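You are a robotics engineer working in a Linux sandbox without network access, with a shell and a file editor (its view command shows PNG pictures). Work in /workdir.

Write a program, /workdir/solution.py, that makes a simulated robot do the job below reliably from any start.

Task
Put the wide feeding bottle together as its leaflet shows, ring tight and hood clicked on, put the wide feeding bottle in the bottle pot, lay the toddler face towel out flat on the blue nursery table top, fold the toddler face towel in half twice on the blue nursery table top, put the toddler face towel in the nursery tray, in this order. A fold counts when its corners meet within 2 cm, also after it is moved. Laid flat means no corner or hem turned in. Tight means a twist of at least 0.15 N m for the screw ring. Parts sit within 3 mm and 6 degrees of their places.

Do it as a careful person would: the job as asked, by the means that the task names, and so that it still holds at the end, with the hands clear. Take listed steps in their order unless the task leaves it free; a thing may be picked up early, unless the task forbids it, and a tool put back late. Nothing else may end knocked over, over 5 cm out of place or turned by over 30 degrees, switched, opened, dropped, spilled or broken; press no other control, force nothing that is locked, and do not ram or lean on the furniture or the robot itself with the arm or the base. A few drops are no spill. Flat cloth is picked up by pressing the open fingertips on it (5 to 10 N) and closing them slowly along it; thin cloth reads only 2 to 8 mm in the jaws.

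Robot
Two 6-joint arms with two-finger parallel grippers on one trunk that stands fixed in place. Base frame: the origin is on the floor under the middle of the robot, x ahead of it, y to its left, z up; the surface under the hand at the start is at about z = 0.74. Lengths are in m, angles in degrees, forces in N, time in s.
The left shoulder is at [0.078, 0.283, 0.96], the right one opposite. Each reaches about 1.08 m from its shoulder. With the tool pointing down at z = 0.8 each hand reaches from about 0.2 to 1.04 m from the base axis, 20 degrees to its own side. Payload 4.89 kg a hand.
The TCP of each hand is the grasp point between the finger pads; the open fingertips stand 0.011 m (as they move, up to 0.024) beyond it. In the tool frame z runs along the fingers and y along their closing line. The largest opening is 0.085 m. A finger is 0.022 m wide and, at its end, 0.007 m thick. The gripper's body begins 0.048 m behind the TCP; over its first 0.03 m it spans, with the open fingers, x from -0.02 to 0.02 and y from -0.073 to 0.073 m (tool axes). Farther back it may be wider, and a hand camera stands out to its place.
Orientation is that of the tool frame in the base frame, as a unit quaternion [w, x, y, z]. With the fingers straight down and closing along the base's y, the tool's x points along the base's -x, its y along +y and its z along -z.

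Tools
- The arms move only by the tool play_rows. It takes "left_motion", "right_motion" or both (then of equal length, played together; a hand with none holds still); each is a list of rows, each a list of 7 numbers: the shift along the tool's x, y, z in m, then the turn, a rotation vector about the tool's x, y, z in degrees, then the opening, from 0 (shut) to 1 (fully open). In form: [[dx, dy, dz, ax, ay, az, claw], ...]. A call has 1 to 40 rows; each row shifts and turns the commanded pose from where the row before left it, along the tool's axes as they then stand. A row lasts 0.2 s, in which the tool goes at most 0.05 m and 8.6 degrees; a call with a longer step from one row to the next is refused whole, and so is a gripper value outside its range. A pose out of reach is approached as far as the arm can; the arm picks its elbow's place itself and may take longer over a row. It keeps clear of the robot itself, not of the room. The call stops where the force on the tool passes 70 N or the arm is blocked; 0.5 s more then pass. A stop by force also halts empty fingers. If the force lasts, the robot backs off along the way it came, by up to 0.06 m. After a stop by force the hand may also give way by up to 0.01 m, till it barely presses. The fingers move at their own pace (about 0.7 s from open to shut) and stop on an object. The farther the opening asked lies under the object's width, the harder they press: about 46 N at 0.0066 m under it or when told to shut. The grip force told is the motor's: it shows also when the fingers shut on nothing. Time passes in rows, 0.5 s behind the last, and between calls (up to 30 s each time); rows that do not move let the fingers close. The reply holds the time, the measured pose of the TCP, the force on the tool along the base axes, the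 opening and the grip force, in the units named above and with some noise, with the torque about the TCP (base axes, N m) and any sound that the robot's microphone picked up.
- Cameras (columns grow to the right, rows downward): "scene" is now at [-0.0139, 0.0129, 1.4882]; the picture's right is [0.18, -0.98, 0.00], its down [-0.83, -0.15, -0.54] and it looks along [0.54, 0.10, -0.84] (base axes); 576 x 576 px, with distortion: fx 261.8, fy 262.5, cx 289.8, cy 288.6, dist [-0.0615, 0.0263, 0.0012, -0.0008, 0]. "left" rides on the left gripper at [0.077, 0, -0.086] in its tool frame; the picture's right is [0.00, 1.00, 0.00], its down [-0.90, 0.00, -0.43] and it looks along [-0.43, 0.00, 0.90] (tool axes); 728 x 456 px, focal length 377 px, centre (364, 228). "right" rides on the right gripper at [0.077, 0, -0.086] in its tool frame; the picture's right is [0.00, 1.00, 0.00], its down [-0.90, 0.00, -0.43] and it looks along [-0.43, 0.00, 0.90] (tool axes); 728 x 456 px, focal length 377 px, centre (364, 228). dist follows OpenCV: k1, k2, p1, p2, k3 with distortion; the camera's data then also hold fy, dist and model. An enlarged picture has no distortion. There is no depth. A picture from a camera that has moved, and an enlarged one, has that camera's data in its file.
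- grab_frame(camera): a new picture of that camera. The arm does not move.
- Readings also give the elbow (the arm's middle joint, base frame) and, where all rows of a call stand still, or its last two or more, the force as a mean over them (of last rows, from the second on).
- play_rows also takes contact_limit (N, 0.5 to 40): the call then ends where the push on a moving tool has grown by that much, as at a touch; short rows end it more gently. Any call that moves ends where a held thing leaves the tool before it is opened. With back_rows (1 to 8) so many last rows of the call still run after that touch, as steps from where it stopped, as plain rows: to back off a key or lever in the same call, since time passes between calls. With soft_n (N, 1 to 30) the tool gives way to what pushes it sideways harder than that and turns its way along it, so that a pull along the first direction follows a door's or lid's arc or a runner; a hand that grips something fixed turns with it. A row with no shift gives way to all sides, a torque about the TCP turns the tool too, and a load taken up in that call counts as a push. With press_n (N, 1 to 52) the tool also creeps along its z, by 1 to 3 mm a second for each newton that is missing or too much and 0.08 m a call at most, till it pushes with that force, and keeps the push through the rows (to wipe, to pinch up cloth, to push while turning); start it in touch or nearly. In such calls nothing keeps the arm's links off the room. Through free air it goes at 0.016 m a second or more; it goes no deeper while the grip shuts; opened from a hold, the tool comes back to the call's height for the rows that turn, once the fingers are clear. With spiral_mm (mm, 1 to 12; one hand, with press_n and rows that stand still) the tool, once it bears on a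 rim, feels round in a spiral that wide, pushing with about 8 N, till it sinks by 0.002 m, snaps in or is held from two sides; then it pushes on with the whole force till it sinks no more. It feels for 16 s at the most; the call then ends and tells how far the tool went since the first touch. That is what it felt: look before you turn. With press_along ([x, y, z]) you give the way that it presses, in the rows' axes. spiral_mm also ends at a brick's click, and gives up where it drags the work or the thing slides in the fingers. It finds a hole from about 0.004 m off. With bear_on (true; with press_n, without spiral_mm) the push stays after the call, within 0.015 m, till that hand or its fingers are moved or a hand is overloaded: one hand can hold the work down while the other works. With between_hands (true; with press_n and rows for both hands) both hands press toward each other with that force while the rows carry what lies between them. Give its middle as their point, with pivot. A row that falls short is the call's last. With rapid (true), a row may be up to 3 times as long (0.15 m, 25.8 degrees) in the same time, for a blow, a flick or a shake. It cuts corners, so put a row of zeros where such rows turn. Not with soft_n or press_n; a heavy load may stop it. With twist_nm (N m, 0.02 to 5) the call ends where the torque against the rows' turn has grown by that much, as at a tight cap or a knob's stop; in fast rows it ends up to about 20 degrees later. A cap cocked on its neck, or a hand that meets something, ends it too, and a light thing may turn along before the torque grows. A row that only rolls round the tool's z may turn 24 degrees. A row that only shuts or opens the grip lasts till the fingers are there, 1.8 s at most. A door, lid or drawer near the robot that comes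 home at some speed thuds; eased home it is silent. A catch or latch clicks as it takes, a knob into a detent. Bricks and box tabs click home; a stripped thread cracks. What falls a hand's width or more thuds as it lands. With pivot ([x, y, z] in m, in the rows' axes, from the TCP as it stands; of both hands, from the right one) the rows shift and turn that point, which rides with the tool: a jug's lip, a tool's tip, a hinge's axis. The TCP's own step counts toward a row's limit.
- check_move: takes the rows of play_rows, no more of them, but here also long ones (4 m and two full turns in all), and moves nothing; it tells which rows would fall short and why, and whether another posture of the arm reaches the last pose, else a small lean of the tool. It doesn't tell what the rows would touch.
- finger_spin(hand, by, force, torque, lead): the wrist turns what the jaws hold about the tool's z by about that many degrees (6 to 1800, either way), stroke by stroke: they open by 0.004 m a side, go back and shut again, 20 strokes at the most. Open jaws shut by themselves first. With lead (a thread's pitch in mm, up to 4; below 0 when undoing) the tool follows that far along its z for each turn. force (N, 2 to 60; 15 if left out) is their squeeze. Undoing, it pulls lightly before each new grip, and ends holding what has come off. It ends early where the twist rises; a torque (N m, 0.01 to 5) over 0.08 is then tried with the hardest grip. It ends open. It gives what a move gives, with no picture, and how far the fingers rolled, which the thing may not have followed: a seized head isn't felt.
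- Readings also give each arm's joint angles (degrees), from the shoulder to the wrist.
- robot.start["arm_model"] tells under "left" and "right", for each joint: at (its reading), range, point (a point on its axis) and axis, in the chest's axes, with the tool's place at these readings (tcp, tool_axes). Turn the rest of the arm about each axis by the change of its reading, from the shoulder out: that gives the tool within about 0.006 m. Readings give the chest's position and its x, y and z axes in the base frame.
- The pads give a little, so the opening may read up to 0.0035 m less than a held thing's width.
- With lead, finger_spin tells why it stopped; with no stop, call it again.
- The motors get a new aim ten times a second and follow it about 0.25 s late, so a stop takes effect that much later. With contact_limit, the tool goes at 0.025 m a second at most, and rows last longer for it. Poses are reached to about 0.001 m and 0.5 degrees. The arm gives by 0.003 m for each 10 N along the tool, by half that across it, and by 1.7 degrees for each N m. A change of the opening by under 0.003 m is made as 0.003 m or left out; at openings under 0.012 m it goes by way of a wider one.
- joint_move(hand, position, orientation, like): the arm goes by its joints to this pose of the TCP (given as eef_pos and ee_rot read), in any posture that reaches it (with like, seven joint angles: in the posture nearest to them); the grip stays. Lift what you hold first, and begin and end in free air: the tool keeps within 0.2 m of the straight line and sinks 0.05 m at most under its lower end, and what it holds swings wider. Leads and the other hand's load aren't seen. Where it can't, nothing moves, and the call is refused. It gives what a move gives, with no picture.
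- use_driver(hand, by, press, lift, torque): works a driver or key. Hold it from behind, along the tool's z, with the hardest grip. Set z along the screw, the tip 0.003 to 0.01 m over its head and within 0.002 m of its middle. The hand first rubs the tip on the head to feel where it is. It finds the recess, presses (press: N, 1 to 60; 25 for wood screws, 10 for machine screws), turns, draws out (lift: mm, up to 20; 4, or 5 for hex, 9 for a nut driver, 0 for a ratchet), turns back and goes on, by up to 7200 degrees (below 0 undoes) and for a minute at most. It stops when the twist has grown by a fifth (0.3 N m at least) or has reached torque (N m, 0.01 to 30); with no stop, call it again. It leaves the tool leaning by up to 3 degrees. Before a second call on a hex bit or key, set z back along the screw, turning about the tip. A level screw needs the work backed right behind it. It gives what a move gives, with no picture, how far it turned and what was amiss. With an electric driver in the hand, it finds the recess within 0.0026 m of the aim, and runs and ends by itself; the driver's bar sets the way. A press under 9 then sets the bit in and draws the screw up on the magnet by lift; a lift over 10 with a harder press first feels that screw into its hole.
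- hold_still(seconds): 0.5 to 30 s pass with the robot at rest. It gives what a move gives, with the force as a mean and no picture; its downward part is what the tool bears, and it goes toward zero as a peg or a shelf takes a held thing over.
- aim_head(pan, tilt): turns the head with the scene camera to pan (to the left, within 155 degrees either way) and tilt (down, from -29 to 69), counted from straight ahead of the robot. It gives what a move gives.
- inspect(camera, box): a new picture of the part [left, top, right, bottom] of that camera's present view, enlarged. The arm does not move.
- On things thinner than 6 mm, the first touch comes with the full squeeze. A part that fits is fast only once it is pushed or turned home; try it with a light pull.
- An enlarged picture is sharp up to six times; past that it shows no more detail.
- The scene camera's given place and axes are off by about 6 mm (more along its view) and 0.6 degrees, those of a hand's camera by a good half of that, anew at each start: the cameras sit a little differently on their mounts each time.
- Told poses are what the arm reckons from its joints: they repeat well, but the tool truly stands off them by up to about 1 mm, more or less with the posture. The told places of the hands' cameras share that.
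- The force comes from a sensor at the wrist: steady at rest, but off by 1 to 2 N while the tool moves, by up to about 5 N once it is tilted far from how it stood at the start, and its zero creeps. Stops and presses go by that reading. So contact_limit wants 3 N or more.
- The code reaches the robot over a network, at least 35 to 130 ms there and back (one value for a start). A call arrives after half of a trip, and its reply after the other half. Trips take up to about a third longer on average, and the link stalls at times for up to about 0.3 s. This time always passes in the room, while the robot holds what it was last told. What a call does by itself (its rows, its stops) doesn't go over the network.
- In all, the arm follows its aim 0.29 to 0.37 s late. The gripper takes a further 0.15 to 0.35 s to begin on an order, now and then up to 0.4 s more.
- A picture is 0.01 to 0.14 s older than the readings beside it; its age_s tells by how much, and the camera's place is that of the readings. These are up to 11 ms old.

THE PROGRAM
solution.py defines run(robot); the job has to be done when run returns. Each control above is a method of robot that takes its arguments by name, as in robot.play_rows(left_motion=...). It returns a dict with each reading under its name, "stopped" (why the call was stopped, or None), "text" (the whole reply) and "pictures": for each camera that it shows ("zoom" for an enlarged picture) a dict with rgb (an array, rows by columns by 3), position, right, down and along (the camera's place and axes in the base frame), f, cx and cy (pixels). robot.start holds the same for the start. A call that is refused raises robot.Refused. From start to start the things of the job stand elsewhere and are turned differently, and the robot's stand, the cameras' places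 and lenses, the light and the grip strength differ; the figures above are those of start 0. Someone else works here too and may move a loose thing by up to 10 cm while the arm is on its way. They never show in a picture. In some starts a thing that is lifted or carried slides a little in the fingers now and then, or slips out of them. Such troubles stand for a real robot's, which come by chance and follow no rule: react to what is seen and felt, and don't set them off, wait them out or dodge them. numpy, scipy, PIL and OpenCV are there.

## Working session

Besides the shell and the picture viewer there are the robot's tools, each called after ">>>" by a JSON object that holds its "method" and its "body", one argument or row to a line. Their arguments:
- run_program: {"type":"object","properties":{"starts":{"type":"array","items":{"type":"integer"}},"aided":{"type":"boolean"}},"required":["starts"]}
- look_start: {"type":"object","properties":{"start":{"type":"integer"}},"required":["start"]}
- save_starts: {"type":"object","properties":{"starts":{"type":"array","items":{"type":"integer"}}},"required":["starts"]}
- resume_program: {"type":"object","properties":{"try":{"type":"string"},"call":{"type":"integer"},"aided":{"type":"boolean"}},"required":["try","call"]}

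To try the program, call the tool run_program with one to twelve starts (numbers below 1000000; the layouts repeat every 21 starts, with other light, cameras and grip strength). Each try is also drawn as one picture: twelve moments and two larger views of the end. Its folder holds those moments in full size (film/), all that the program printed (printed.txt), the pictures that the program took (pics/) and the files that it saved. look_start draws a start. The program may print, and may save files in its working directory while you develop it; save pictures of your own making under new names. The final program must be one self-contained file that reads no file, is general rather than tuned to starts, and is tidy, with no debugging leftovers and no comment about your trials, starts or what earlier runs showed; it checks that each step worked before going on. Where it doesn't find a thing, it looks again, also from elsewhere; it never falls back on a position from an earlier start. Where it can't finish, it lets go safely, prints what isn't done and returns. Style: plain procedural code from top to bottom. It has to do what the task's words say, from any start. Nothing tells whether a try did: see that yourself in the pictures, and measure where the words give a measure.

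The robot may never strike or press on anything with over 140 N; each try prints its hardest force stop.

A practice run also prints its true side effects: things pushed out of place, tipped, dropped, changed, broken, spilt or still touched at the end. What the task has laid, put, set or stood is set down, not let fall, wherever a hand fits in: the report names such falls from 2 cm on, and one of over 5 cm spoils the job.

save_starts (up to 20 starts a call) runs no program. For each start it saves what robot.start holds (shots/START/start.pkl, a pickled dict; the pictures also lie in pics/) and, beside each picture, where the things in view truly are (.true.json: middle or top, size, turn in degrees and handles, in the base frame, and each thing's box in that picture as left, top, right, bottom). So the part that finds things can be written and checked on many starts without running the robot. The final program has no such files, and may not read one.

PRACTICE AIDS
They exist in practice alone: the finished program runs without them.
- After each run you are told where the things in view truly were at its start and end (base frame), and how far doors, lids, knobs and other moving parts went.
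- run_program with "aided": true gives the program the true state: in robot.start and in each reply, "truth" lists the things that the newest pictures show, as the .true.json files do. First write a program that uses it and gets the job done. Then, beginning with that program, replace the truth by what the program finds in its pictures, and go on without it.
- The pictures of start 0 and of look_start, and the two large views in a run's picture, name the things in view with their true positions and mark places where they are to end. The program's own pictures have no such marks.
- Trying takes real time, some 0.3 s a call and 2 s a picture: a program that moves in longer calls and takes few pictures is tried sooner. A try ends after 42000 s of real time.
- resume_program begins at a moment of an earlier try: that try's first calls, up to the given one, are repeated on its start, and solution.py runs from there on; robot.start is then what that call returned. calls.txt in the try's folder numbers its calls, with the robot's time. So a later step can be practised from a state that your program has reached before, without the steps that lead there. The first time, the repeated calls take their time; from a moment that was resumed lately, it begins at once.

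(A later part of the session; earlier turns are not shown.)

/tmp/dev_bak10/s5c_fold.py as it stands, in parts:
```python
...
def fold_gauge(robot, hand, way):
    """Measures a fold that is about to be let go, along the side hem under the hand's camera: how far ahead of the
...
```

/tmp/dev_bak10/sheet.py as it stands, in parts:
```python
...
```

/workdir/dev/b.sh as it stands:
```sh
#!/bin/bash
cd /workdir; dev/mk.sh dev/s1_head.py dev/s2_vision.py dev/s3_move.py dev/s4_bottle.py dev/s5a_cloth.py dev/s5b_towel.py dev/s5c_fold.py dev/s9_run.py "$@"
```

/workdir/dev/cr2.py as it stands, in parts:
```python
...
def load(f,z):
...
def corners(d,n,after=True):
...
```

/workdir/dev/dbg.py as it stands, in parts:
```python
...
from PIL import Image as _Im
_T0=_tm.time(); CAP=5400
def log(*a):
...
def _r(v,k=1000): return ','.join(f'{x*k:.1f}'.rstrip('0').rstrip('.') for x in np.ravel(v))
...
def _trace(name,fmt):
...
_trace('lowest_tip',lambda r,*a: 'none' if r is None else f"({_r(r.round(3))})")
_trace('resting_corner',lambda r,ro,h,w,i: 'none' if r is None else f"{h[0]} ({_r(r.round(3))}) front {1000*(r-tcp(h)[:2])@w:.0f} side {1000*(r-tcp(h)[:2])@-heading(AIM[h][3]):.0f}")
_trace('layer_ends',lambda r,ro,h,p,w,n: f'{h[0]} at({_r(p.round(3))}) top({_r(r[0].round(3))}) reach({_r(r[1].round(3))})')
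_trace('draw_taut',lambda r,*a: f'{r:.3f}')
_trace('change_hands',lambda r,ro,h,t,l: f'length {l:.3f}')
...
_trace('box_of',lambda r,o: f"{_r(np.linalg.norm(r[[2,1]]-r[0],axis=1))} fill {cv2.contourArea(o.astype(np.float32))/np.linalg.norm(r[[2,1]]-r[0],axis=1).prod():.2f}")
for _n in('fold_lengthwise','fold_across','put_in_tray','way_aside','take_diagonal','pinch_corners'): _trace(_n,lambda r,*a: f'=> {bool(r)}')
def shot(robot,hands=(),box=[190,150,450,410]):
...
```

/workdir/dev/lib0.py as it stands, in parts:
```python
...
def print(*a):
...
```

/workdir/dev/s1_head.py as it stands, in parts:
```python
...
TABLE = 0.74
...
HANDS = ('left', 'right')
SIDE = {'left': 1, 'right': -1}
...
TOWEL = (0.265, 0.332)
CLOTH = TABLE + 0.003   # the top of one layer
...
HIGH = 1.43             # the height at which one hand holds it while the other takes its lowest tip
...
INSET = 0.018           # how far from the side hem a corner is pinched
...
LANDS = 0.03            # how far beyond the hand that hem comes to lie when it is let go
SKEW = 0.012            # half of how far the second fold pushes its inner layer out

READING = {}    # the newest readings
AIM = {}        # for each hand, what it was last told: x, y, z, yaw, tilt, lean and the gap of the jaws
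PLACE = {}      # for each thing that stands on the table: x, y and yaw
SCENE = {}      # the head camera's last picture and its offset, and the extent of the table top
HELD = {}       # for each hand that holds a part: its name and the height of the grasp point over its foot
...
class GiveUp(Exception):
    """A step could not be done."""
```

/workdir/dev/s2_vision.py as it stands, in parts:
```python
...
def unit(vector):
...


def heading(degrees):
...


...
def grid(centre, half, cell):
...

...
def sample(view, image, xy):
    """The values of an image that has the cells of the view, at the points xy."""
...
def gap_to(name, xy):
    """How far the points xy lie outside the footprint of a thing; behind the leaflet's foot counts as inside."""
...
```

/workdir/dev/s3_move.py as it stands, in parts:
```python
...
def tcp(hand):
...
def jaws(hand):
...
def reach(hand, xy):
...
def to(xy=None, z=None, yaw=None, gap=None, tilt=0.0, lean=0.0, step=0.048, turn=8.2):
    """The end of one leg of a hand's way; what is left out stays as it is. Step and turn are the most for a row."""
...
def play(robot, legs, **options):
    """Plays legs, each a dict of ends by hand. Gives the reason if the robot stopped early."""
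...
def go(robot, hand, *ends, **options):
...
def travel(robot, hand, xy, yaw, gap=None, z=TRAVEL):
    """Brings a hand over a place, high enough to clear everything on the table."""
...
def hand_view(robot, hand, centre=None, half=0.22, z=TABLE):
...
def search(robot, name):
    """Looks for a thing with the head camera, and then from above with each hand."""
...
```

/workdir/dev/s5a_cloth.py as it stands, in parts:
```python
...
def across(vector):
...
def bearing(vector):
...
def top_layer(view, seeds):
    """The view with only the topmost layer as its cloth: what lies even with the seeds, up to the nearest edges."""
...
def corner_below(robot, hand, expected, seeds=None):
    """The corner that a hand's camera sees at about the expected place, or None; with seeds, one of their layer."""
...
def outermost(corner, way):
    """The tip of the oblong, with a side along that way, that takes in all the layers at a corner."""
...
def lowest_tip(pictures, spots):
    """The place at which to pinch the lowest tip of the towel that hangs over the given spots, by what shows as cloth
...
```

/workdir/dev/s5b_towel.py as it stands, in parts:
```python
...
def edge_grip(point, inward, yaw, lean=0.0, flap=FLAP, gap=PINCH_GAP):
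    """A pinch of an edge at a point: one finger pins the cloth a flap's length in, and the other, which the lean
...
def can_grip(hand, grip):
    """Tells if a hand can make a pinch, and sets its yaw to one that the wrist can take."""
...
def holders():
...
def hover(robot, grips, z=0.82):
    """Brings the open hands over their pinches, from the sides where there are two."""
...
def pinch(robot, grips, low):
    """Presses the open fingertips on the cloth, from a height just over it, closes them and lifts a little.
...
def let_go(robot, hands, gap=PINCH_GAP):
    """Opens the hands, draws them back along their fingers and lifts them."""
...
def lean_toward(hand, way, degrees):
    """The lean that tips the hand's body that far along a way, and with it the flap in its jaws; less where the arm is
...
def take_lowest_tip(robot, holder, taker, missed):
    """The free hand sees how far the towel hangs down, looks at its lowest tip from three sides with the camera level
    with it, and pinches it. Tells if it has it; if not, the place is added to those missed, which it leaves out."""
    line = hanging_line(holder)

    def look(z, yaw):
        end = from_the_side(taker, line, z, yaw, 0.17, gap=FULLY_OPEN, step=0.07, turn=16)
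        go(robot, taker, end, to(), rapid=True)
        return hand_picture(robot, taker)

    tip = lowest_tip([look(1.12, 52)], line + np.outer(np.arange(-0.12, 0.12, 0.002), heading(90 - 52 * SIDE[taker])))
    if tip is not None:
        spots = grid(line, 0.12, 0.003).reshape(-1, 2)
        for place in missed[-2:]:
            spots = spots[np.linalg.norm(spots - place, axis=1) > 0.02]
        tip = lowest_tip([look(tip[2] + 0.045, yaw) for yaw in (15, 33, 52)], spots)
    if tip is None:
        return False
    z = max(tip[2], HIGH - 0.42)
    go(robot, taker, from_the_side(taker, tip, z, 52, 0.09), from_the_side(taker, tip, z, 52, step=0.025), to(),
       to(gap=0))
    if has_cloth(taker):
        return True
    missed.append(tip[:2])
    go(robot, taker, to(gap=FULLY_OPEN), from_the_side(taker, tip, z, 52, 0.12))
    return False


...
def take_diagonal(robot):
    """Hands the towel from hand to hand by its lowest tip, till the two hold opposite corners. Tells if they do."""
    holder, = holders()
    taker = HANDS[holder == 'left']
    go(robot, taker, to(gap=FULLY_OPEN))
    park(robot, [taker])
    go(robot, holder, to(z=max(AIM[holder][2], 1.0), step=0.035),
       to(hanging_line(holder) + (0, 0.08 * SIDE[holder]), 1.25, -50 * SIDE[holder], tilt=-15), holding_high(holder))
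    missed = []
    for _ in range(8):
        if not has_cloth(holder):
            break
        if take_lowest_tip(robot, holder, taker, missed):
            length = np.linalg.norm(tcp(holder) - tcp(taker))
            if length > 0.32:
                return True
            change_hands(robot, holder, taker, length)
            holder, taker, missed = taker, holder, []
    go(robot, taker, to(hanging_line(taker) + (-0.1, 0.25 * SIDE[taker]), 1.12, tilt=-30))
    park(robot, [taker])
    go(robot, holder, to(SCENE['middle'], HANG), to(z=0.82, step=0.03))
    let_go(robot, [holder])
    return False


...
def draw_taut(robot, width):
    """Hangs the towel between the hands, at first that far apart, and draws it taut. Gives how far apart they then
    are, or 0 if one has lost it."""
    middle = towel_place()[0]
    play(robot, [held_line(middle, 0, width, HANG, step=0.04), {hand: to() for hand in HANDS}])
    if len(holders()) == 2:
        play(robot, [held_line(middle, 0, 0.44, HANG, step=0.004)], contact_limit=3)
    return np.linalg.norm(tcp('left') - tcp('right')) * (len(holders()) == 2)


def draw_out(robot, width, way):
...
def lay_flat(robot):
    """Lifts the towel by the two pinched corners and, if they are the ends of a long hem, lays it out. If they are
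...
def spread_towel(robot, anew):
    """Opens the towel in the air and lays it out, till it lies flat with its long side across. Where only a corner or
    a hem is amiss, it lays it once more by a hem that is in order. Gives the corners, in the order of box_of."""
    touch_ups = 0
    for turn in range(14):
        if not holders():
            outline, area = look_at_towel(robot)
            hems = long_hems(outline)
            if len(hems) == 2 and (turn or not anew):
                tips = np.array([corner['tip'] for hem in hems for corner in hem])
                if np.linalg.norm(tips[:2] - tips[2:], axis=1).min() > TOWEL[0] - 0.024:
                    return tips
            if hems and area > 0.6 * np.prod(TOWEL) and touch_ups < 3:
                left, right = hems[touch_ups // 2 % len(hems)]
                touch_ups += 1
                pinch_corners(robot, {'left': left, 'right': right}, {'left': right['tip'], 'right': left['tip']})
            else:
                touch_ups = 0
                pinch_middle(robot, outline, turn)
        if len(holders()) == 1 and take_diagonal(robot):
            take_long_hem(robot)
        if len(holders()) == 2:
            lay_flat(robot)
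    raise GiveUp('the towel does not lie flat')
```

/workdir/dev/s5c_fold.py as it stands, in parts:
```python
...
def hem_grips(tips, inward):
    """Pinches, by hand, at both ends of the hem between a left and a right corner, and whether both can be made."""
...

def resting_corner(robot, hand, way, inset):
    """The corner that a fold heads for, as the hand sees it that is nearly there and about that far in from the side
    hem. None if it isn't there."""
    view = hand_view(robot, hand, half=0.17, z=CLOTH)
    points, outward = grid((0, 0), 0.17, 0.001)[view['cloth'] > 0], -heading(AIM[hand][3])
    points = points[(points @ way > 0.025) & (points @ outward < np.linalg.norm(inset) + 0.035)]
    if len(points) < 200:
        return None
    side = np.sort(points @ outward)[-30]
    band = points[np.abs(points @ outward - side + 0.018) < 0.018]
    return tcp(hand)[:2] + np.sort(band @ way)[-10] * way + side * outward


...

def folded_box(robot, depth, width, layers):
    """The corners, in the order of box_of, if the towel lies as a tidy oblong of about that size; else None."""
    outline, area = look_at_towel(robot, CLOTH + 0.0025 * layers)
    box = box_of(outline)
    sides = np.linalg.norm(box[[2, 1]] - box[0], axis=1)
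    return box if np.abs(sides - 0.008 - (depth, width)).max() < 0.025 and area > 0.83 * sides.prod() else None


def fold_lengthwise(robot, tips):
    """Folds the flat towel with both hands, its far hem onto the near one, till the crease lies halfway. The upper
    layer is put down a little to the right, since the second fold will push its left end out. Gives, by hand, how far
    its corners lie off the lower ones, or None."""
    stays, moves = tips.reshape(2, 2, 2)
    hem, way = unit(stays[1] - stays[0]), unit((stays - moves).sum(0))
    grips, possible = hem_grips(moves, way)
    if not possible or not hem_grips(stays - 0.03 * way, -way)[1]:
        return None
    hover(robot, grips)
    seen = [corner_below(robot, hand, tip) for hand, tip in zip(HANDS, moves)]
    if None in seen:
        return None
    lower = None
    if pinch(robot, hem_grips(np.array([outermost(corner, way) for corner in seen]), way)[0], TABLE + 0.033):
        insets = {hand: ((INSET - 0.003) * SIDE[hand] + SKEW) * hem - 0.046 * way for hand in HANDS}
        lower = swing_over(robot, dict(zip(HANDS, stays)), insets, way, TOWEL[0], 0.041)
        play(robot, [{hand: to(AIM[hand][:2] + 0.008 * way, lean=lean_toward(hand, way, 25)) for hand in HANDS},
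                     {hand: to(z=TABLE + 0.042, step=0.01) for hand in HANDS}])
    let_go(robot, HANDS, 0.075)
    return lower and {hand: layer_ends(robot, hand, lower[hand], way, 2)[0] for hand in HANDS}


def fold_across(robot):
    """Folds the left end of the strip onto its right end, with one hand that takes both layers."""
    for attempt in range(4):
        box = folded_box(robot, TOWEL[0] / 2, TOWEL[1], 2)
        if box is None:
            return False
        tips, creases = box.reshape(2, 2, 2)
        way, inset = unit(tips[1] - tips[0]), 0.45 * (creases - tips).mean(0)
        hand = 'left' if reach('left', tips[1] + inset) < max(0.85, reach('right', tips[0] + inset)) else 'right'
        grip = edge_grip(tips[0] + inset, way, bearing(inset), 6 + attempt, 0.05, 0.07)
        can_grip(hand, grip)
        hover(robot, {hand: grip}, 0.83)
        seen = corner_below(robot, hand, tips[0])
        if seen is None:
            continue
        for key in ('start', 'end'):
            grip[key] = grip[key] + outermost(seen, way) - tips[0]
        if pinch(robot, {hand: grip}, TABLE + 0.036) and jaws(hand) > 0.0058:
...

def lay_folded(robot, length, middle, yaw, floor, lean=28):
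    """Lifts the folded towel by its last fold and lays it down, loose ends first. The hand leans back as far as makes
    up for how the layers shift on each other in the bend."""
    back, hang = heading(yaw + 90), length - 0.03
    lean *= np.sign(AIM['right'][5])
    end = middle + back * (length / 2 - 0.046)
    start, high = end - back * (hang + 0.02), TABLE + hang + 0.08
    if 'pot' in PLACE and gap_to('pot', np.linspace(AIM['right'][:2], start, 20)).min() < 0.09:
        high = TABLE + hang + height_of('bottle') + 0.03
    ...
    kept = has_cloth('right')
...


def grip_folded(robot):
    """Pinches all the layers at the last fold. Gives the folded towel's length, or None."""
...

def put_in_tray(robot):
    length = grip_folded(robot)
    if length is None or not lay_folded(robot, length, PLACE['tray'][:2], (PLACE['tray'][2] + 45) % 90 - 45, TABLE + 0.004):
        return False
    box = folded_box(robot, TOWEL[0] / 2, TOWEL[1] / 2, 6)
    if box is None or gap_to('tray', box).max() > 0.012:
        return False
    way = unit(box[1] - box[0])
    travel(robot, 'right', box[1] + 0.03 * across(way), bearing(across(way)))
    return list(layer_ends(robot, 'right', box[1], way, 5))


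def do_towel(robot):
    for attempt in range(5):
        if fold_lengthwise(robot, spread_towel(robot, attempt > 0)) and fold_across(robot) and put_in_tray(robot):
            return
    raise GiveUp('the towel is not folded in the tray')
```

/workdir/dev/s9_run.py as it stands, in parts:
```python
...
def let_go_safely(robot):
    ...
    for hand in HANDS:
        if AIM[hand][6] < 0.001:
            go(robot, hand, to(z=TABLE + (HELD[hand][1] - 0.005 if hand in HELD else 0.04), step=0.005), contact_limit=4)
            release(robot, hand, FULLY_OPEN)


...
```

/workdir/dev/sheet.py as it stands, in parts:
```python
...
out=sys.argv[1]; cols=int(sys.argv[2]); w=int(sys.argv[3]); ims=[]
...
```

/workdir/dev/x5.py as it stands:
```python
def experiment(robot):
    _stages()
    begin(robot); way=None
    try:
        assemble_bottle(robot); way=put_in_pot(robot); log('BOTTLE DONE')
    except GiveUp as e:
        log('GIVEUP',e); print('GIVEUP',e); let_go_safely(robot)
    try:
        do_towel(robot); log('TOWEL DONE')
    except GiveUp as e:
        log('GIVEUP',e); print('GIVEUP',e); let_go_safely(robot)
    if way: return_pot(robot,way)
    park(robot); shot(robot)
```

```bash
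cd /workdir; cp -r dev /tmp/dev_bak11; python3 - <<'E'
import re
p='dev/s5c_fold.py'; s=open(p).read()
a=s.index('def resting_corner'); b=s.index('def folded_box')
s=s[:a]+'''def fold_gauge(robot, hand, way, inset):
    """Measures an unfinished fold from the hand that holds it about that far in from the side hem. Gives the corner
    that it heads for and how far behind the hand the crease lies, or None if the corner isn't there."""
    view = hand_view(robot, hand, half=0.18, z=CLOTH)
    points, outward = grid((0, 0), 0.18, 0.001)[view['cloth'] > 0], -heading(AIM[hand][3])
    points = points[points @ outward < np.linalg.norm(inset) + 0.035]
    if np.sum(points @ way > 0.025) < 200:
        return None
    side = np.sort(points[points @ way > 0.025] @ outward)[-30]
    band = np.sort(points[np.abs(points @ outward - side + 0.018) < 0.018] @ way)
    return tcp(hand)[:2] + band[-10] * way + side * outward, -band[10]


def swing_over(robot, stays, insets, way, length, low, still_to_go):
    """Folds the pinched hem over, in an arc flat enough to leave the rest where it lies, down to the height low. Each
    hand keeps its inset to the side of the corner that stays, and goes the last bit by sight: still_to_go tells how
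    far, from the distances to that corner and to the crease. Gives where those corners lie, or None if it went amiss."""
    starts, high = {hand: tcp(hand)[:2] for hand in stays}, low + 0.15 * length - 0.01
    ends = {hand: stays[hand] + insets[hand] - (0.04 + 0.14 * length) * way for hand in stays}
    play(robot, [{hand: to(start + part * (ends[hand] - start), z, step=0.018) for hand, start in starts.items()}
                 for part, z in ((0.15, low + 0.01), (0.45, high), (0.65, high), (1, low), (1, low))])
    for _ in range(6):
        seen = {hand: fold_gauge(robot, hand, way, insets[hand]) for hand in stays}
        if None in seen.values() or not all(map(has_cloth, stays)):
            return None
        stays = {hand: corner for hand, (corner, _) in seen.items()}
        offs = {hand: stays[hand] + insets[hand] - tcp(hand)[:2] for hand in stays}
        aheads = {hand: still_to_go(offs[hand] @ way, crease) for hand, (_, crease) in seen.items()}
        held_back = min(0, *aheads.values()) / 2
        shifts = {hand: way * np.clip(min(aheads[hand] + held_back, off @ way - 0.03), 0, 0.018)
                  + across(way) * (off @ across(way)) for hand, off in offs.items()}
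        longest = max(map(np.linalg.norm, shifts.values()))
        if longest > 0.06:
            return None
        play(robot, [{hand: to(AIM[hand][:2] + shift, step=0.008) for hand, shift in shifts.items()},
                     {hand: to() for hand in stays}])
        if longest < 0.004:
            break
    return stays


def stacked_corners(robot, hand, place, way, layers):
    """Looks at the corners that lie stacked at a place. Gives the topmost one and the two that stand out most, from
    that place: along the way, and toward the side of the hand's camera."""
    axes = np.array([way, across(way) * np.sign(across(way) @ -heading(AIM[hand][3]))])
    view = hand_view(robot, hand, place, 0.12, TABLE + 0.005 * layers)
    spots = grid((-0.01, -0.01), 0.045, 0.001)
    top, every = (spots[sample(view, seen['cloth'], place + spots @ axes) > 0]
                  for seen in (top_layer(view, place + grid((-0.048, -0.048), 0.012, 0.002) @ axes), view))
    if min(len(top), len(every)) < 200:
        return -0.06 * np.eye(3, 2)
    return np.array([top[np.argmax(top.sum(1))], *every[np.argmax(every @ heading([20, 70]).T, axis=0)]])


def spread_of(corners):
    return np.linalg.norm(corners - corners[:, None], axis=-1).max()


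'''+s[b:]
open(p,'w').write(s)
E
cat > dev/cr6.py <<'E'
"""replays fold_gauge and stacked_corners on saved pictures"""
import sys,pickle,glob,re,numpy as np,cv2
src=''.join(open('/workdir/dev/'+f).read() for f in('s1_head.py','s2_vision.py','s3_move.py','s5a_cloth.py','s5b_towel.py','s5c_fold.py')); exec(src)
class R:
    def grab_frame(s,camera): return {'pictures':{camera:s.p}}
rob=R()
for d in sys.argv[1:]:
    L=open(d+'/log.txt').read().split('\n')
    for i,l in enumerate(L):
        m=re.match(r'#\d+ PIC (\d+_([lr])_(resting_corner|fold_gauge|layer_ends|stacked_corners)_(\w+))',l)
        if not m: continue
        p,tr,st=pickle.load(open(f'{d}/{m[1]}.pkl','rb')); rob.p=p; h={'l':'left','r':'right'}[m[2]]
        AIM.update(st['AIM']); READING.update(st['R']); SCENE.update(st['shift'])
        c=[np.array(q['own_corners']) for q in tr or [] if 'own_corners' in q]; c=c[0] if c else None
        way=heading(AIM[h][3]+90); A=abs(way[0])>.7 and 'tray' not in m[4]; way*=-np.sign(way[0 if A else 1])
        if m[3] in('resting_corner','fold_gauge'):
            r=fold_gauge(rob,h,way,.03 if A else .065)
            if r: f=1000*(r[0]-tcp(h)[:2])@way; print(d[5:],m[1][:5],'A' if A else 'B','front %.0f back %.0f d %.0f'%(f,1000*r[1],f+1000*r[1]))
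        else:
            at=np.array([float(v) for v in re.search(r'at\(([^)]*)\)',L[i+1])[1].split(',')])/1000
            r=stacked_corners(rob,h,at,way,{'fold_lengthwise':2,'fold_across':4,'put_in_tray':5}[m[4]])
            ax=np.array([way,across(way)*np.sign(across(way)@-heading(AIM[h][3]))])
            t=None if c is None else (c[np.argsort(-c[:,2]),:2]-at)@ax.T
            if t is not None: t=t[np.linalg.norm(t,axis=1)<.1]
            print(d[5:],m[1][:5],m[4],(1000*r).round().astype(int).tolist(),'spread %.0f'%(1000*spread_of(r)),'' if t is None else f'TRUE {(1000*t).round().astype(int).tolist()} {1000*spread_of(t):.0f}')
E
python3 dev/cr6.py runs/027_start{1,5,16,10}
```

```text
027_start1 098_l A front 47 back 83 d 130
027_start1 099_r A front 62 back 73 d 135
027_start1 101_l A front 46 back 84 d 130
027_start1 102_r A front 46 back 86 d 132
027_start1 107_l fold_lengthwise [[-3, -12], [-1, -1], [-2, 0]] spread 12 TRUE [[-3, -12], [-1, -1]] 11
027_start1 108_r fold_lengthwise [[3, 10], [1, 9], [0, 10]] spread 3 TRUE [[0, 11], [-1, 0]] 11
027_start1 122_l B front 66 back 120 d 186
027_start1 124_l B front 55 back 130 d 185
027_start1 129_l fold_across [[-7, 3], [3, 1], [3, 1]] spread 10 TRUE [[-7, 3], [5, 1], [-3, 3], [-14, -1]] 19
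027_start1 150_r put_in_tray [[-21, -10], [-4, -18], [-15, -8]] spread 19 TRUE [[-19, -11], [-3, -21], [-14, -12], [-14, -16]] 19
027_start5 109_l A front 40 back 80 d 120
027_start5 110_r A front 47 back 89 d 136
027_start5 112_l A front 46 back 74 d 120
027_start5 113_r A front 45 back 90 d 135
027_start5 118_l fold_lengthwise [[15, -14], [16, -15], [-3, 2]] spread 25 TRUE [[13, -13], [-5, 0]] 22
027_start5 119_r fold_lengthwise [[0, 9], [-2, 9], [-4, 10]] spread 4 TRUE [[-1, 12], [-1, 2]] 10
027_start5 133_l B front 59 back 125 d 184
027_start5 135_l B front 51 back 130 d 181
027_start5 140_l fold_across [[-3, -18], [8, 0], [7, 1]] spread 21 TRUE [[-4, -19], [10, 0], [-2, 2], [-13, 1]] 24
027_start5 160_r put_in_tray [[-23, -23], [-5, -17], [-21, -5]] spread 20 TRUE [[-22, -21], [-7, -17], [-22, -6], [-22, -11]] 18
027_start5 231_l A front 48 back 68 d 116
027_start5 232_r A front 43 back 95 d 138
027_start5 237_l fold_lengthwise [[-28, -17], [1, 3], [-1, 4]] spread 35 TRUE [[-73, -14], [-1, 1]] 74
027_start5 238_r fold_lengthwise [[-26, 0], [0, -2], [0, -2]] spread 26 TRUE [[-22, 4], [2, -3]] 25
027_start16 096_l A front 45 back 78 d 123
027_start16 097_r A front 55 back 79 d 134
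027_start16 099_l A front 46 back 77 d 123
027_start16 100_r A front 46 back 88 d 134
027_start16 105_l fold_lengthwise [[15, -18], [15, -18], [-7, 1]] spread 29 TRUE [[17, -16], [-4, 1]] 27
027_start16 106_r fold_lengthwise [[1, 12], [1, 10], [0, 12]] spread 2 TRUE [[1, 14], [-1, 0]] 14
027_start16 121_l B front 59 back 130 d 189
027_start16 123_l B front 51 back 131 d 182
027_start16 128_l fold_across [[7, -23], [9, -3], [8, -2]] spread 21 TRUE [[3, -22], [10, -2], [-4, 4], [-17, 0]] 30
027_start10 125_l A front 38 back 82 d 120
027_start10 126_r A front 43 back 78 d 121
027_start10 128_l A front 46 back 73 d 119
027_start10 129_r A front 48 back 77 d 125
027_start10 134_l fold_lengthwise [[19, -9], [17, -11], [-9, 3]] spread 30 TRUE [[16, -10], [-9, 2]] 28
027_start10 135_r fold_lengthwise [[11, 8], [10, 8], [10, 8]] spread 1 TRUE [[11, 9], [-1, 2]] 14
027_start10 149_l B front 59 back 126 d 185
027_start10 151_l B front 52 back 122 d 173
027_start10 156_l fold_across [[2, -23], [17, -6], [15, -3]] spread 24 TRUE [[0, -24], [18, -5], [-5, 3], [-11, -12]] 30
027_start10 176_r put_in_tray [[-33, -34], [-10, -18], [-36, -6]] spread 29 TRUE [[-31, -33], [-11, -19], [-17, -38], [-37, -10]] 35
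```

```bash
cd /workdir; python3 - <<'E'
p='dev/s5c_fold.py'; s=open(p).read()
a=s.index('def fold_lengthwise'); b=s.index('def lay_folded')
s=s[:a]+'''def fold_lengthwise(robot, tips):
    """Folds the flat towel with both hands, its far hem onto the near one, till the crease lies halfway. The upper
    layer is put down a little to the right, since the second fold will push its left end out. Gives, for the left end
    and the right, how far the upper corner will then lie off the lower one (to the right, to the front), or None."""
    stays, moves = tips.reshape(2, 2, 2)
    hem, way = unit(stays[1] - stays[0]), unit((stays - moves).sum(0))
    grips, possible = hem_grips(moves, way)
    if not possible or not hem_grips(stays - 0.03 * way, -way)[1]:
        return None
    hover(robot, grips)
    seen = [corner_below(robot, hand, tip) for hand, tip in zip(HANDS, moves)]
    if None in seen:
        return None
    lower = None
    if pinch(robot, hem_grips(np.array([outermost(corner, way) for corner in seen]), way)[0], TABLE + 0.033):
        insets = {hand: ((INSET - 0.003) * SIDE[hand] + PUSHED_OUT / 2 - 0.001) * hem for hand in HANDS}
        lower = swing_over(robot, dict(zip(HANDS, stays)), insets, way, TOWEL[0], TABLE + 0.061,
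                           lambda corner, crease: 1.6 * (corner + crease - TOWEL[0] / 2))
        play(robot, [{hand: to(AIM[hand][:2] + 0.008 * way, lean=lean_toward(hand, way, 25)) for hand in HANDS},
                     {hand: to(z=TABLE + 0.043, step=0.01) for hand in HANDS}])
    let_go(robot, HANDS, 0.075)
    if not lower:
        return None
    left, right = (stacked_corners(robot, hand, lower[hand], way, 2)[:, ::-1] for hand in HANDS)
    under = left[2] if left[2, 0] > left[0, 0] + 0.006 else 0
    return np.array([left[0] - under + (PUSHED_OUT, 0), right[0]])


def fold_across(robot, offsets):
    """Folds the left end of the strip onto its right end, with one hand that takes both layers. Gives how far apart
    the four corners then lie, from what shows of them and the offsets that the first fold left."""
    for attempt in range(4):
        box = folded_box(robot, TOWEL[0] / 2, TOWEL[1], 2)
        if box is None:
            break
        tips, creases = box.reshape(2, 2, 2)
        way, inset = unit(tips[1] - tips[0]), 0.45 * (creases - tips).mean(0)
        hand = 'left' if reach('left', tips[1] + inset) < max(0.85, reach('right', tips[0] + inset)) else 'right'
        grip = edge_grip(tips[0] + inset, way, bearing(inset), 6 + attempt, 0.05, 0.07)
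        can_grip(hand, grip)
        hover(robot, {hand: grip}, 0.83)
        seen = corner_below(robot, hand, tips[0])
        if seen is None:
            continue
        for key in ('start', 'end'):
            grip[key] = grip[key] + outermost(seen, way) - tips[0]
        if pinch(robot, {hand: grip}, TABLE + 0.036) and jaws(hand) > 0.0058:
            inset = (tcp(hand)[:2] - outermost(seen, way)) @ across(way) + np.diff(np.abs(offsets[:, 1]))[0] / 2
            lower = swing_over(robot, {hand: tips[1]}, {hand: inset * across(way)}, way, TOWEL[1], TABLE + 0.072,
                               lambda corner, crease: corner - 0.059)
            go(robot, hand, to(z=TABLE + 0.052, step=0.01))
            let_go(robot, [hand])
            if not lower:
                break
            shown, bottom = stacked_corners(robot, hand, lower[hand], way, 4), -np.maximum(offsets[1], 0)
            return spread_of(np.array([*shown, shown[0] + offsets[0], bottom, bottom + offsets[1]]))
        let_go(robot, [hand], grip['gap'])
    return np.inf


'''+s[b:]
a=s.index('def put_in_tray')
s=s[:a]+'''def put_in_tray(robot):
    """Lays the folded towel in the tray. Gives how far apart its corners lie there."""
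    length, yaw = grip_folded(robot), (PLACE['tray'][2] + 45) % 90 - 45
    if length is None or not lay_folded(robot, length, PLACE['tray'][:2], yaw):
        return np.inf
    box = folded_box(robot, TOWEL[0] / 2 + 0.006, TOWEL[1] / 2, 6)
    if box is None or gap_to('tray', box).max() > 0.012:
        return np.inf
    way = unit(box[1] - box[0])
    travel(robot, 'right', box[1] + 0.03 * across(way), bearing(across(way)))
    return spread_of(stacked_corners(robot, 'right', box[1], way, 5))


def do_towel(robot):
    """Spreads, folds and trays the towel, and starts over as soon as its corners do not meet."""
    for attempt, limit in enumerate(LIMITS):
        offsets = fold_lengthwise(robot, spread_towel(robot, attempt > 0))
        if offsets is not None and np.linalg.norm(offsets, axis=1).max() < limit:
            on_table = fold_across(robot, offsets)
            in_tray = put_in_tray(robot) if on_table < limit else np.inf
            if in_tray < limit + 0.001:
                return max(on_table, in_tray)
    raise GiveUp('the towel is not folded in the tray')
'''
s=s.replace('''def lay_folded(robot, length, middle, yaw, floor, lean=28):
    """Lifts the folded towel by its last fold and lays it down, loose ends first. The hand leans back as far as makes
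    up for how the layers shift on each other in the bend."""
    back, hang = heading(yaw + 90), length - 0.03
    lean *= np.sign(AIM['right'][5])
''','''def lay_folded(robot, length, middle, yaw):
    """Lifts the folded towel by its last fold and lays it on the tray's floor, loose ends first. The hand leans back
    as far as makes up for how the layers shift on each other in the bend."""
    back, hang, floor, lean = heading(yaw + 90), length - 0.03, TABLE + 0.004, 28 * np.sign(AIM['right'][5])
''')
open(p,'w').write(s)

p='dev/s1_head.py'; s=open(p).read()
s=s.replace("SKEW = 0.012            # half of how far the second fold pushes its inner layer out\n","""PUSHED_OUT = 0.026      # how far the second fold pushes its inner layer out beyond the outer one
MEET = 0.02             # how close the corners of a fold have to lie
LIMITS = MEET + np.array([-0.001, -0.001, -0.001, 0, 0, 0.002, 0.005, 0.03])    # what passes, attempt by attempt
""")
open(p,'w').write(s)

p='dev/s5b_towel.py'; s=open(p).read()
s=s.replace('''    tip = lowest_tip([look(1.12, 52)], line + np.outer(np.arange(-0.12, 0.12, 0.002), heading(90 - 52 * SIDE[taker])))
    if tip is not None:
        spots = grid(line, 0.12, 0.003).reshape(-1, 2)
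        for place in missed[-2:]:
            spots = spots[np.linalg.norm(spots - place, axis=1) > 0.02]
        tip = lowest_tip([look(tip[2] + 0.045, yaw) for yaw in (15, 33, 52)], spots)
''','''    tip = lowest_tip([look(1.12, 52)], line + np.outer(np.arange(-0.12, 0.12, 0.002), heading(90 - 52 * SIDE[taker])))
    level = HIGH - 0.1 if tip is None else tip[2] + 0.045
    spots = grid(line, 0.12, 0.003).reshape(-1, 2)
    for place in missed[-2:]:
        spots = spots[np.linalg.norm(spots - place, axis=1) > 0.02]
    tip = lowest_tip([look(level, yaw) for yaw in (15, 33, 52)], spots)
''')
s=s.replace('''    """Hands the towel from hand to hand by its lowest tip, till the two hold opposite corners. Tells if they do."""''','''    """Hands the towel from hand to hand by its lowest tip, till the two hold opposite corners, both freshly taken.
    Tells if they do."""''')
s=s.replace('''    missed = []
    for _ in range(8):''','''    missed, fresh = [], False
    for _ in range(8):''')
s=s.replace("            if length > 0.32:\n","            if length > 0.32 and fresh:\n")
s=s.replace("            holder, taker, missed = taker, holder, []\n","            holder, taker, missed, fresh = taker, holder, [], True\n")
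open(p,'w').write(s)
E
ls runs/027_start16/*.jpg | sed -n '/_take_lowest/p' | tail -32 | head -32 | xargs -n1 basename | tr '\n' ' '; python3 dev/sheet.py /tmp/a.png 5 380 $(ls runs/027_start16/1[5-9]*.jpg runs/027_start16/2*.jpg | grep -v look_at | awk 'NR<=9 || NR>20' | head -25)
```

```text
052_l_take_lowest_tip_take_lowest_tip.jpg 054_l_take_lowest_tip_take_lowest_tip.jpg 056_l_take_lowest_tip_take_lowest_tip.jpg 058_l_take_lowest_tip_take_lowest_tip.jpg 162_l_take_lowest_tip_take_lowest_tip.jpg 164_l_take_lowest_tip_take_lowest_tip.jpg 166_l_take_lowest_tip_take_lowest_tip.jpg 168_l_take_lowest_tip_take_lowest_tip.jpg 174_r_take_lowest_tip_take_lowest_tip.jpg 175_s_take_lowest_tip_take_diagonal.jpg 177_r_take_lowest_tip_take_lowest_tip.jpg 178_s_take_lowest_tip_take_diagonal.jpg 180_r_take_lowest_tip_take_lowest_tip.jpg 181_s_take_lowest_tip_take_diagonal.jpg 183_r_take_lowest_tip_take_lowest_tip.jpg 184_s_take_lowest_tip_take_diagonal.jpg 186_r_take_lowest_tip_take_lowest_tip.jpg 187_s_take_lowest_tip_take_diagonal.jpg 189_r_take_lowest_tip_take_lowest_tip.jpg 190_s_take_lowest_tip_take_diagonal.jpg 192_r_take_lowest_tip_take_lowest_tip.jpg 193_s_take_lowest_tip_take_diagonal.jpg 212_l_take_lowest_tip_take_lowest_tip.jpg 214_l_take_lowest_tip_take_lowest_tip.jpg 216_l_take_lowest_tip_take_lowest_tip.jpg 218_l_take_lowest_tip_take_lowest_tip.jpg 221_s_take_lowest_tip_take_diagonal.jpg 223_l_take_lowest_tip_take_lowest_tip.jpg 225_l_take_lowest_tip_take_lowest_tip.jpg 227_l_take_lowest_tip_take_lowest_tip.jpg 229_l_take_lowest_tip_take_lowest_tip.jpg 232_s_take_lowest_tip_take_diagonal.jpg 
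```

View /tmp/a.png

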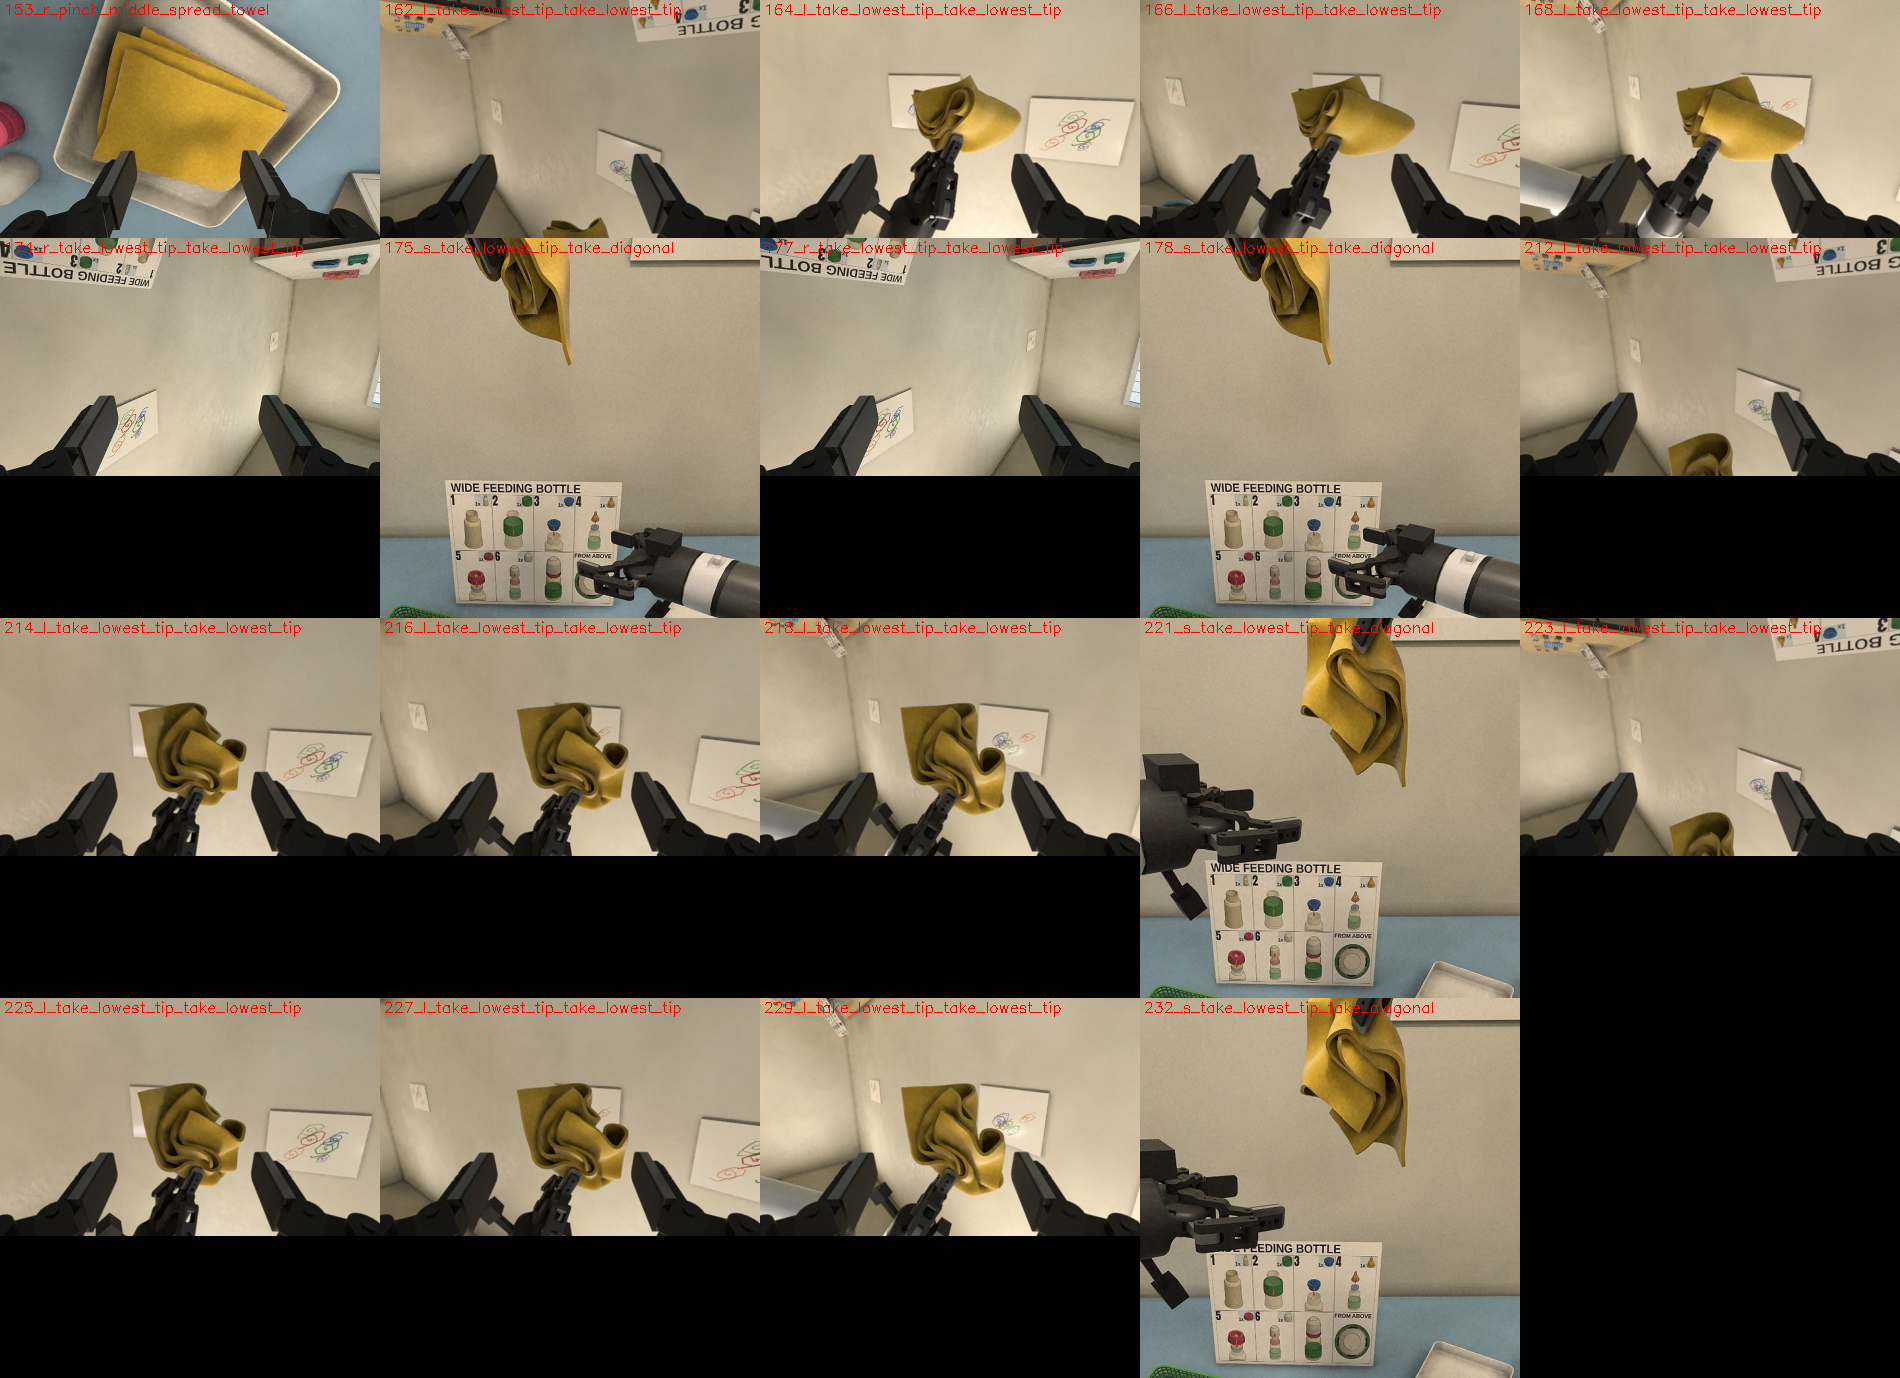

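```bash
cd /workdir; python3 - <<'E'
p='dev/s9_run.py'; s=open(p).read()
s=s.replace('''        if AIM[hand][6] < 0.001:
            go(robot, hand, to(z=TABLE + (HELD[hand][1] - 0.005 if hand in HELD else 0.04), step=0.005), contact_limit=4)
''','''        if AIM[hand][6] < 0.001:
            low = TABLE + (HELD[hand][1] - 0.005 if hand in HELD else 0.04)
            go(robot, hand, to(AIM[hand][:2]), to(z=low, step=0.005), contact_limit=4)
''')
s=s.replace('''        do_towel(robot)
        del to_do[0]
''','''        spread = do_towel(robot)
        del to_do[0]
        if spread > MEET + 0.001:
            print(f'Not done well: the corners of the folded towel lie {100 * spread:.1f} cm apart.')
''')
open(p,'w').write(s)
p='dev/s5b_towel.py'; s=open(p).read()
s=s.replace('''        if len(holders()) == 2:
            lay_flat(robot)
    raise''','''        if len(holders()) == 2:
            lay_flat(robot)
        if READING['time'] > PATIENCE:
            break
    raise''').replace("    for turn in range(14):\n","    for turn in range(20):\n")
open(p,'w').write(s)
p='dev/s1_head.py'; s=open(p).read()
s=s.replace("\n\nREADING = {}","\nPATIENCE = 3000         # the time after which the towel is not spread again\n\nREADING = {}")
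open(p,'w').write(s)
p='dev/dbg.py'; s=open(p).read()
a=s.index("_trace('resting_corner'"); b=s.index("_trace('draw_taut'")
s=s[:a]+'''_trace('fold_gauge',lambda r,ro,h,w,i: 'none' if r is None else f"{h[0]} ({_r(r[0].round(3))}) front {1000*(r[0]-tcp(h)[:2])@w:.0f} d {1000*((r[0]-tcp(h)[:2])@w+r[1]):.0f} side {1000*(r[0]-tcp(h)[:2])@-heading(AIM[h][3]):.0f}")
_trace('stacked_corners',lambda r,ro,h,p,w,n: f'{h[0]} at({_r(p.round(3))}) '+' '.join(f'({_r(c.round(3))})' for c in r))
for _n in('fold_lengthwise','fold_across','put_in_tray'): _trace(_n,lambda r,*a: f"=> {None if r is None else _r(np.round(r,3))}")
'''+s[b:]
s=s.replace("for _n in('fold_lengthwise','fold_across','put_in_tray','way_aside'","for _n in('way_aside'").replace("CAP=5400","CAP=9000")
open(p,'w').write(s)
E
sed -n 1,200p dev/mock.py | grep -n -i -E "fold|towel|layer" | head -30; dev/b.sh dev/dbg.py dev/x5.py; (time python3 dev/mock.py 3) 2>&1 | tail -5; grep -E "=>|fold_gauge [lr]|stacked_corners [lr]|DONE|GIVE|Trace|Error" /tmp/mock/3/log.txt | head -40
```

```text
19:        c=np.array(s.T['toddler face towel']['centre'][:2]); s.towel=c+np.array([[-.07,-.07],[.07,-.07],[.07,.07],[-.07,.07]])
43:            s.o[h]=0.009 if 'put_in_tray' in S or 'fold_across' in S else 0.004; s.cloth[h]=True
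46:                s.last=s.t; T=s.towel
47:                if 'lay_flat' in S: m,y=s.m.towel_place()[:2]; f=s.m.heading(y); u=s.m.heading(y+90); m=m+.1325*f; s.towel=np.array([m+u*.166,m-u*.166,m-u*.166-f*.265,m+u*.166-f*.265])
48:                if 'fold_lengthwise' in S: s.towel=np.array([(T[0]+T[3])/2,(T[1]+T[2])/2,T[2],T[3]]); s.part=None
49:                if 'fold_across' in S: s.towel=np.array([(T[0]+T[1])/2,T[1],T[2],(T[2]+T[3])/2]); s.part=None
50:                if 'lay_folded' in S: s.towel=T-T.mean(0)+s.T['nursery tray']['centre'][:2]
106:        for n,h,k in(('nursery tray','white','tray'),('small towel basket','green','basket')):
108:        S=s.stack(); T=s.towel
111:            T=s.towel=np.array([L,R,c-.047*u-.17*f,c-.13*f,c+.047*u-.17*f])
112:        if 'fold_gauge' in S:
113:            if 'fold_across' in S: T=np.array([(T[0]+T[1])/2,T[1],T[2],(T[2]+T[3])/2])
3 done 533 calls 1212 s ['sleeve', 'vent', 'teat', 'ring', 'hood']

real	0m28.613s
user	0m27.517s
sys	0m1.154s
    way_aside => False
BOTTLE DONE
    take_diagonal => True
    pinch_corners => True
    fold_gauge l (356,217) front 79 d 150 side 27
    fold_gauge r (357,-114) front 79 d 150 side 4
    fold_gauge l (356,217) front 61 d 141 side 27
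    fold_gauge r (357,-114) front 61 d 141 side 3
    fold_gauge l (357,216) front 47 d 134 side 26
    fold_gauge r (357,-113) front 47 d 134 side 2
    stacked_corners l at(357,216) (0,3) (0,1) (-1,2)
    stacked_corners r at(357,-113) (1,4) (0,3) (0,3)
    fold_lengthwise => 29,0,4,1
    take_diagonal => True
    pinch_corners => True
    fold_gauge l (356,217) front 79 d 150 side 27
    fold_gauge r (357,-114) front 79 d 150 side 4
    fold_gauge l (356,217) front 61 d 141 side 27
    fold_gauge r (357,-114) front 61 d 141 side 3
    fold_gauge l (357,216) front 47 d 134 side 26
    fold_gauge r (357,-113) front 47 d 134 side 2
    stacked_corners l at(357,216) (0,3) (0,1) (-1,2)
    stacked_corners r at(357,-113) (1,4) (0,3) (0,3)
    fold_lengthwise => 29,0,4,1
    take_diagonal => True
    pinch_corners => True
    fold_gauge l (356,217) front 79 d 150 side 27
    fold_gauge r (357,-114) front 79 d 150 side 4
    fold_gauge l (356,217) front 61 d 141 side 27
    fold_gauge r (357,-114) front 61 d 141 side 3
    fold_gauge l (357,216) front 47 d 134 side 26
    fold_gauge r (357,-113) front 47 d 134 side 2
    stacked_corners l at(357,216) (0,3) (0,1) (-1,2)
    stacked_corners r at(357,-113) (1,4) (0,3) (0,3)
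    fold_lengthwise => 29,0,4,1
    take_diagonal => True
    pinch_corners => True
    fold_gauge l (356,217) front 79 d 150 side 27
    fold_gauge r (357,-114) front 79 d 150 side 4
    fold_gauge l (356,217) front 61 d 141 side 27
```

```bash
cd /workdir; tail -3 /tmp/mock/3/log.txt | cut -c1-150
```

```text
#817 1212s park:380<experiment R(450,-520,1060) o40.0 F(0,0,0)  
#818 PIC 818_s_experiment
END wall 28
```

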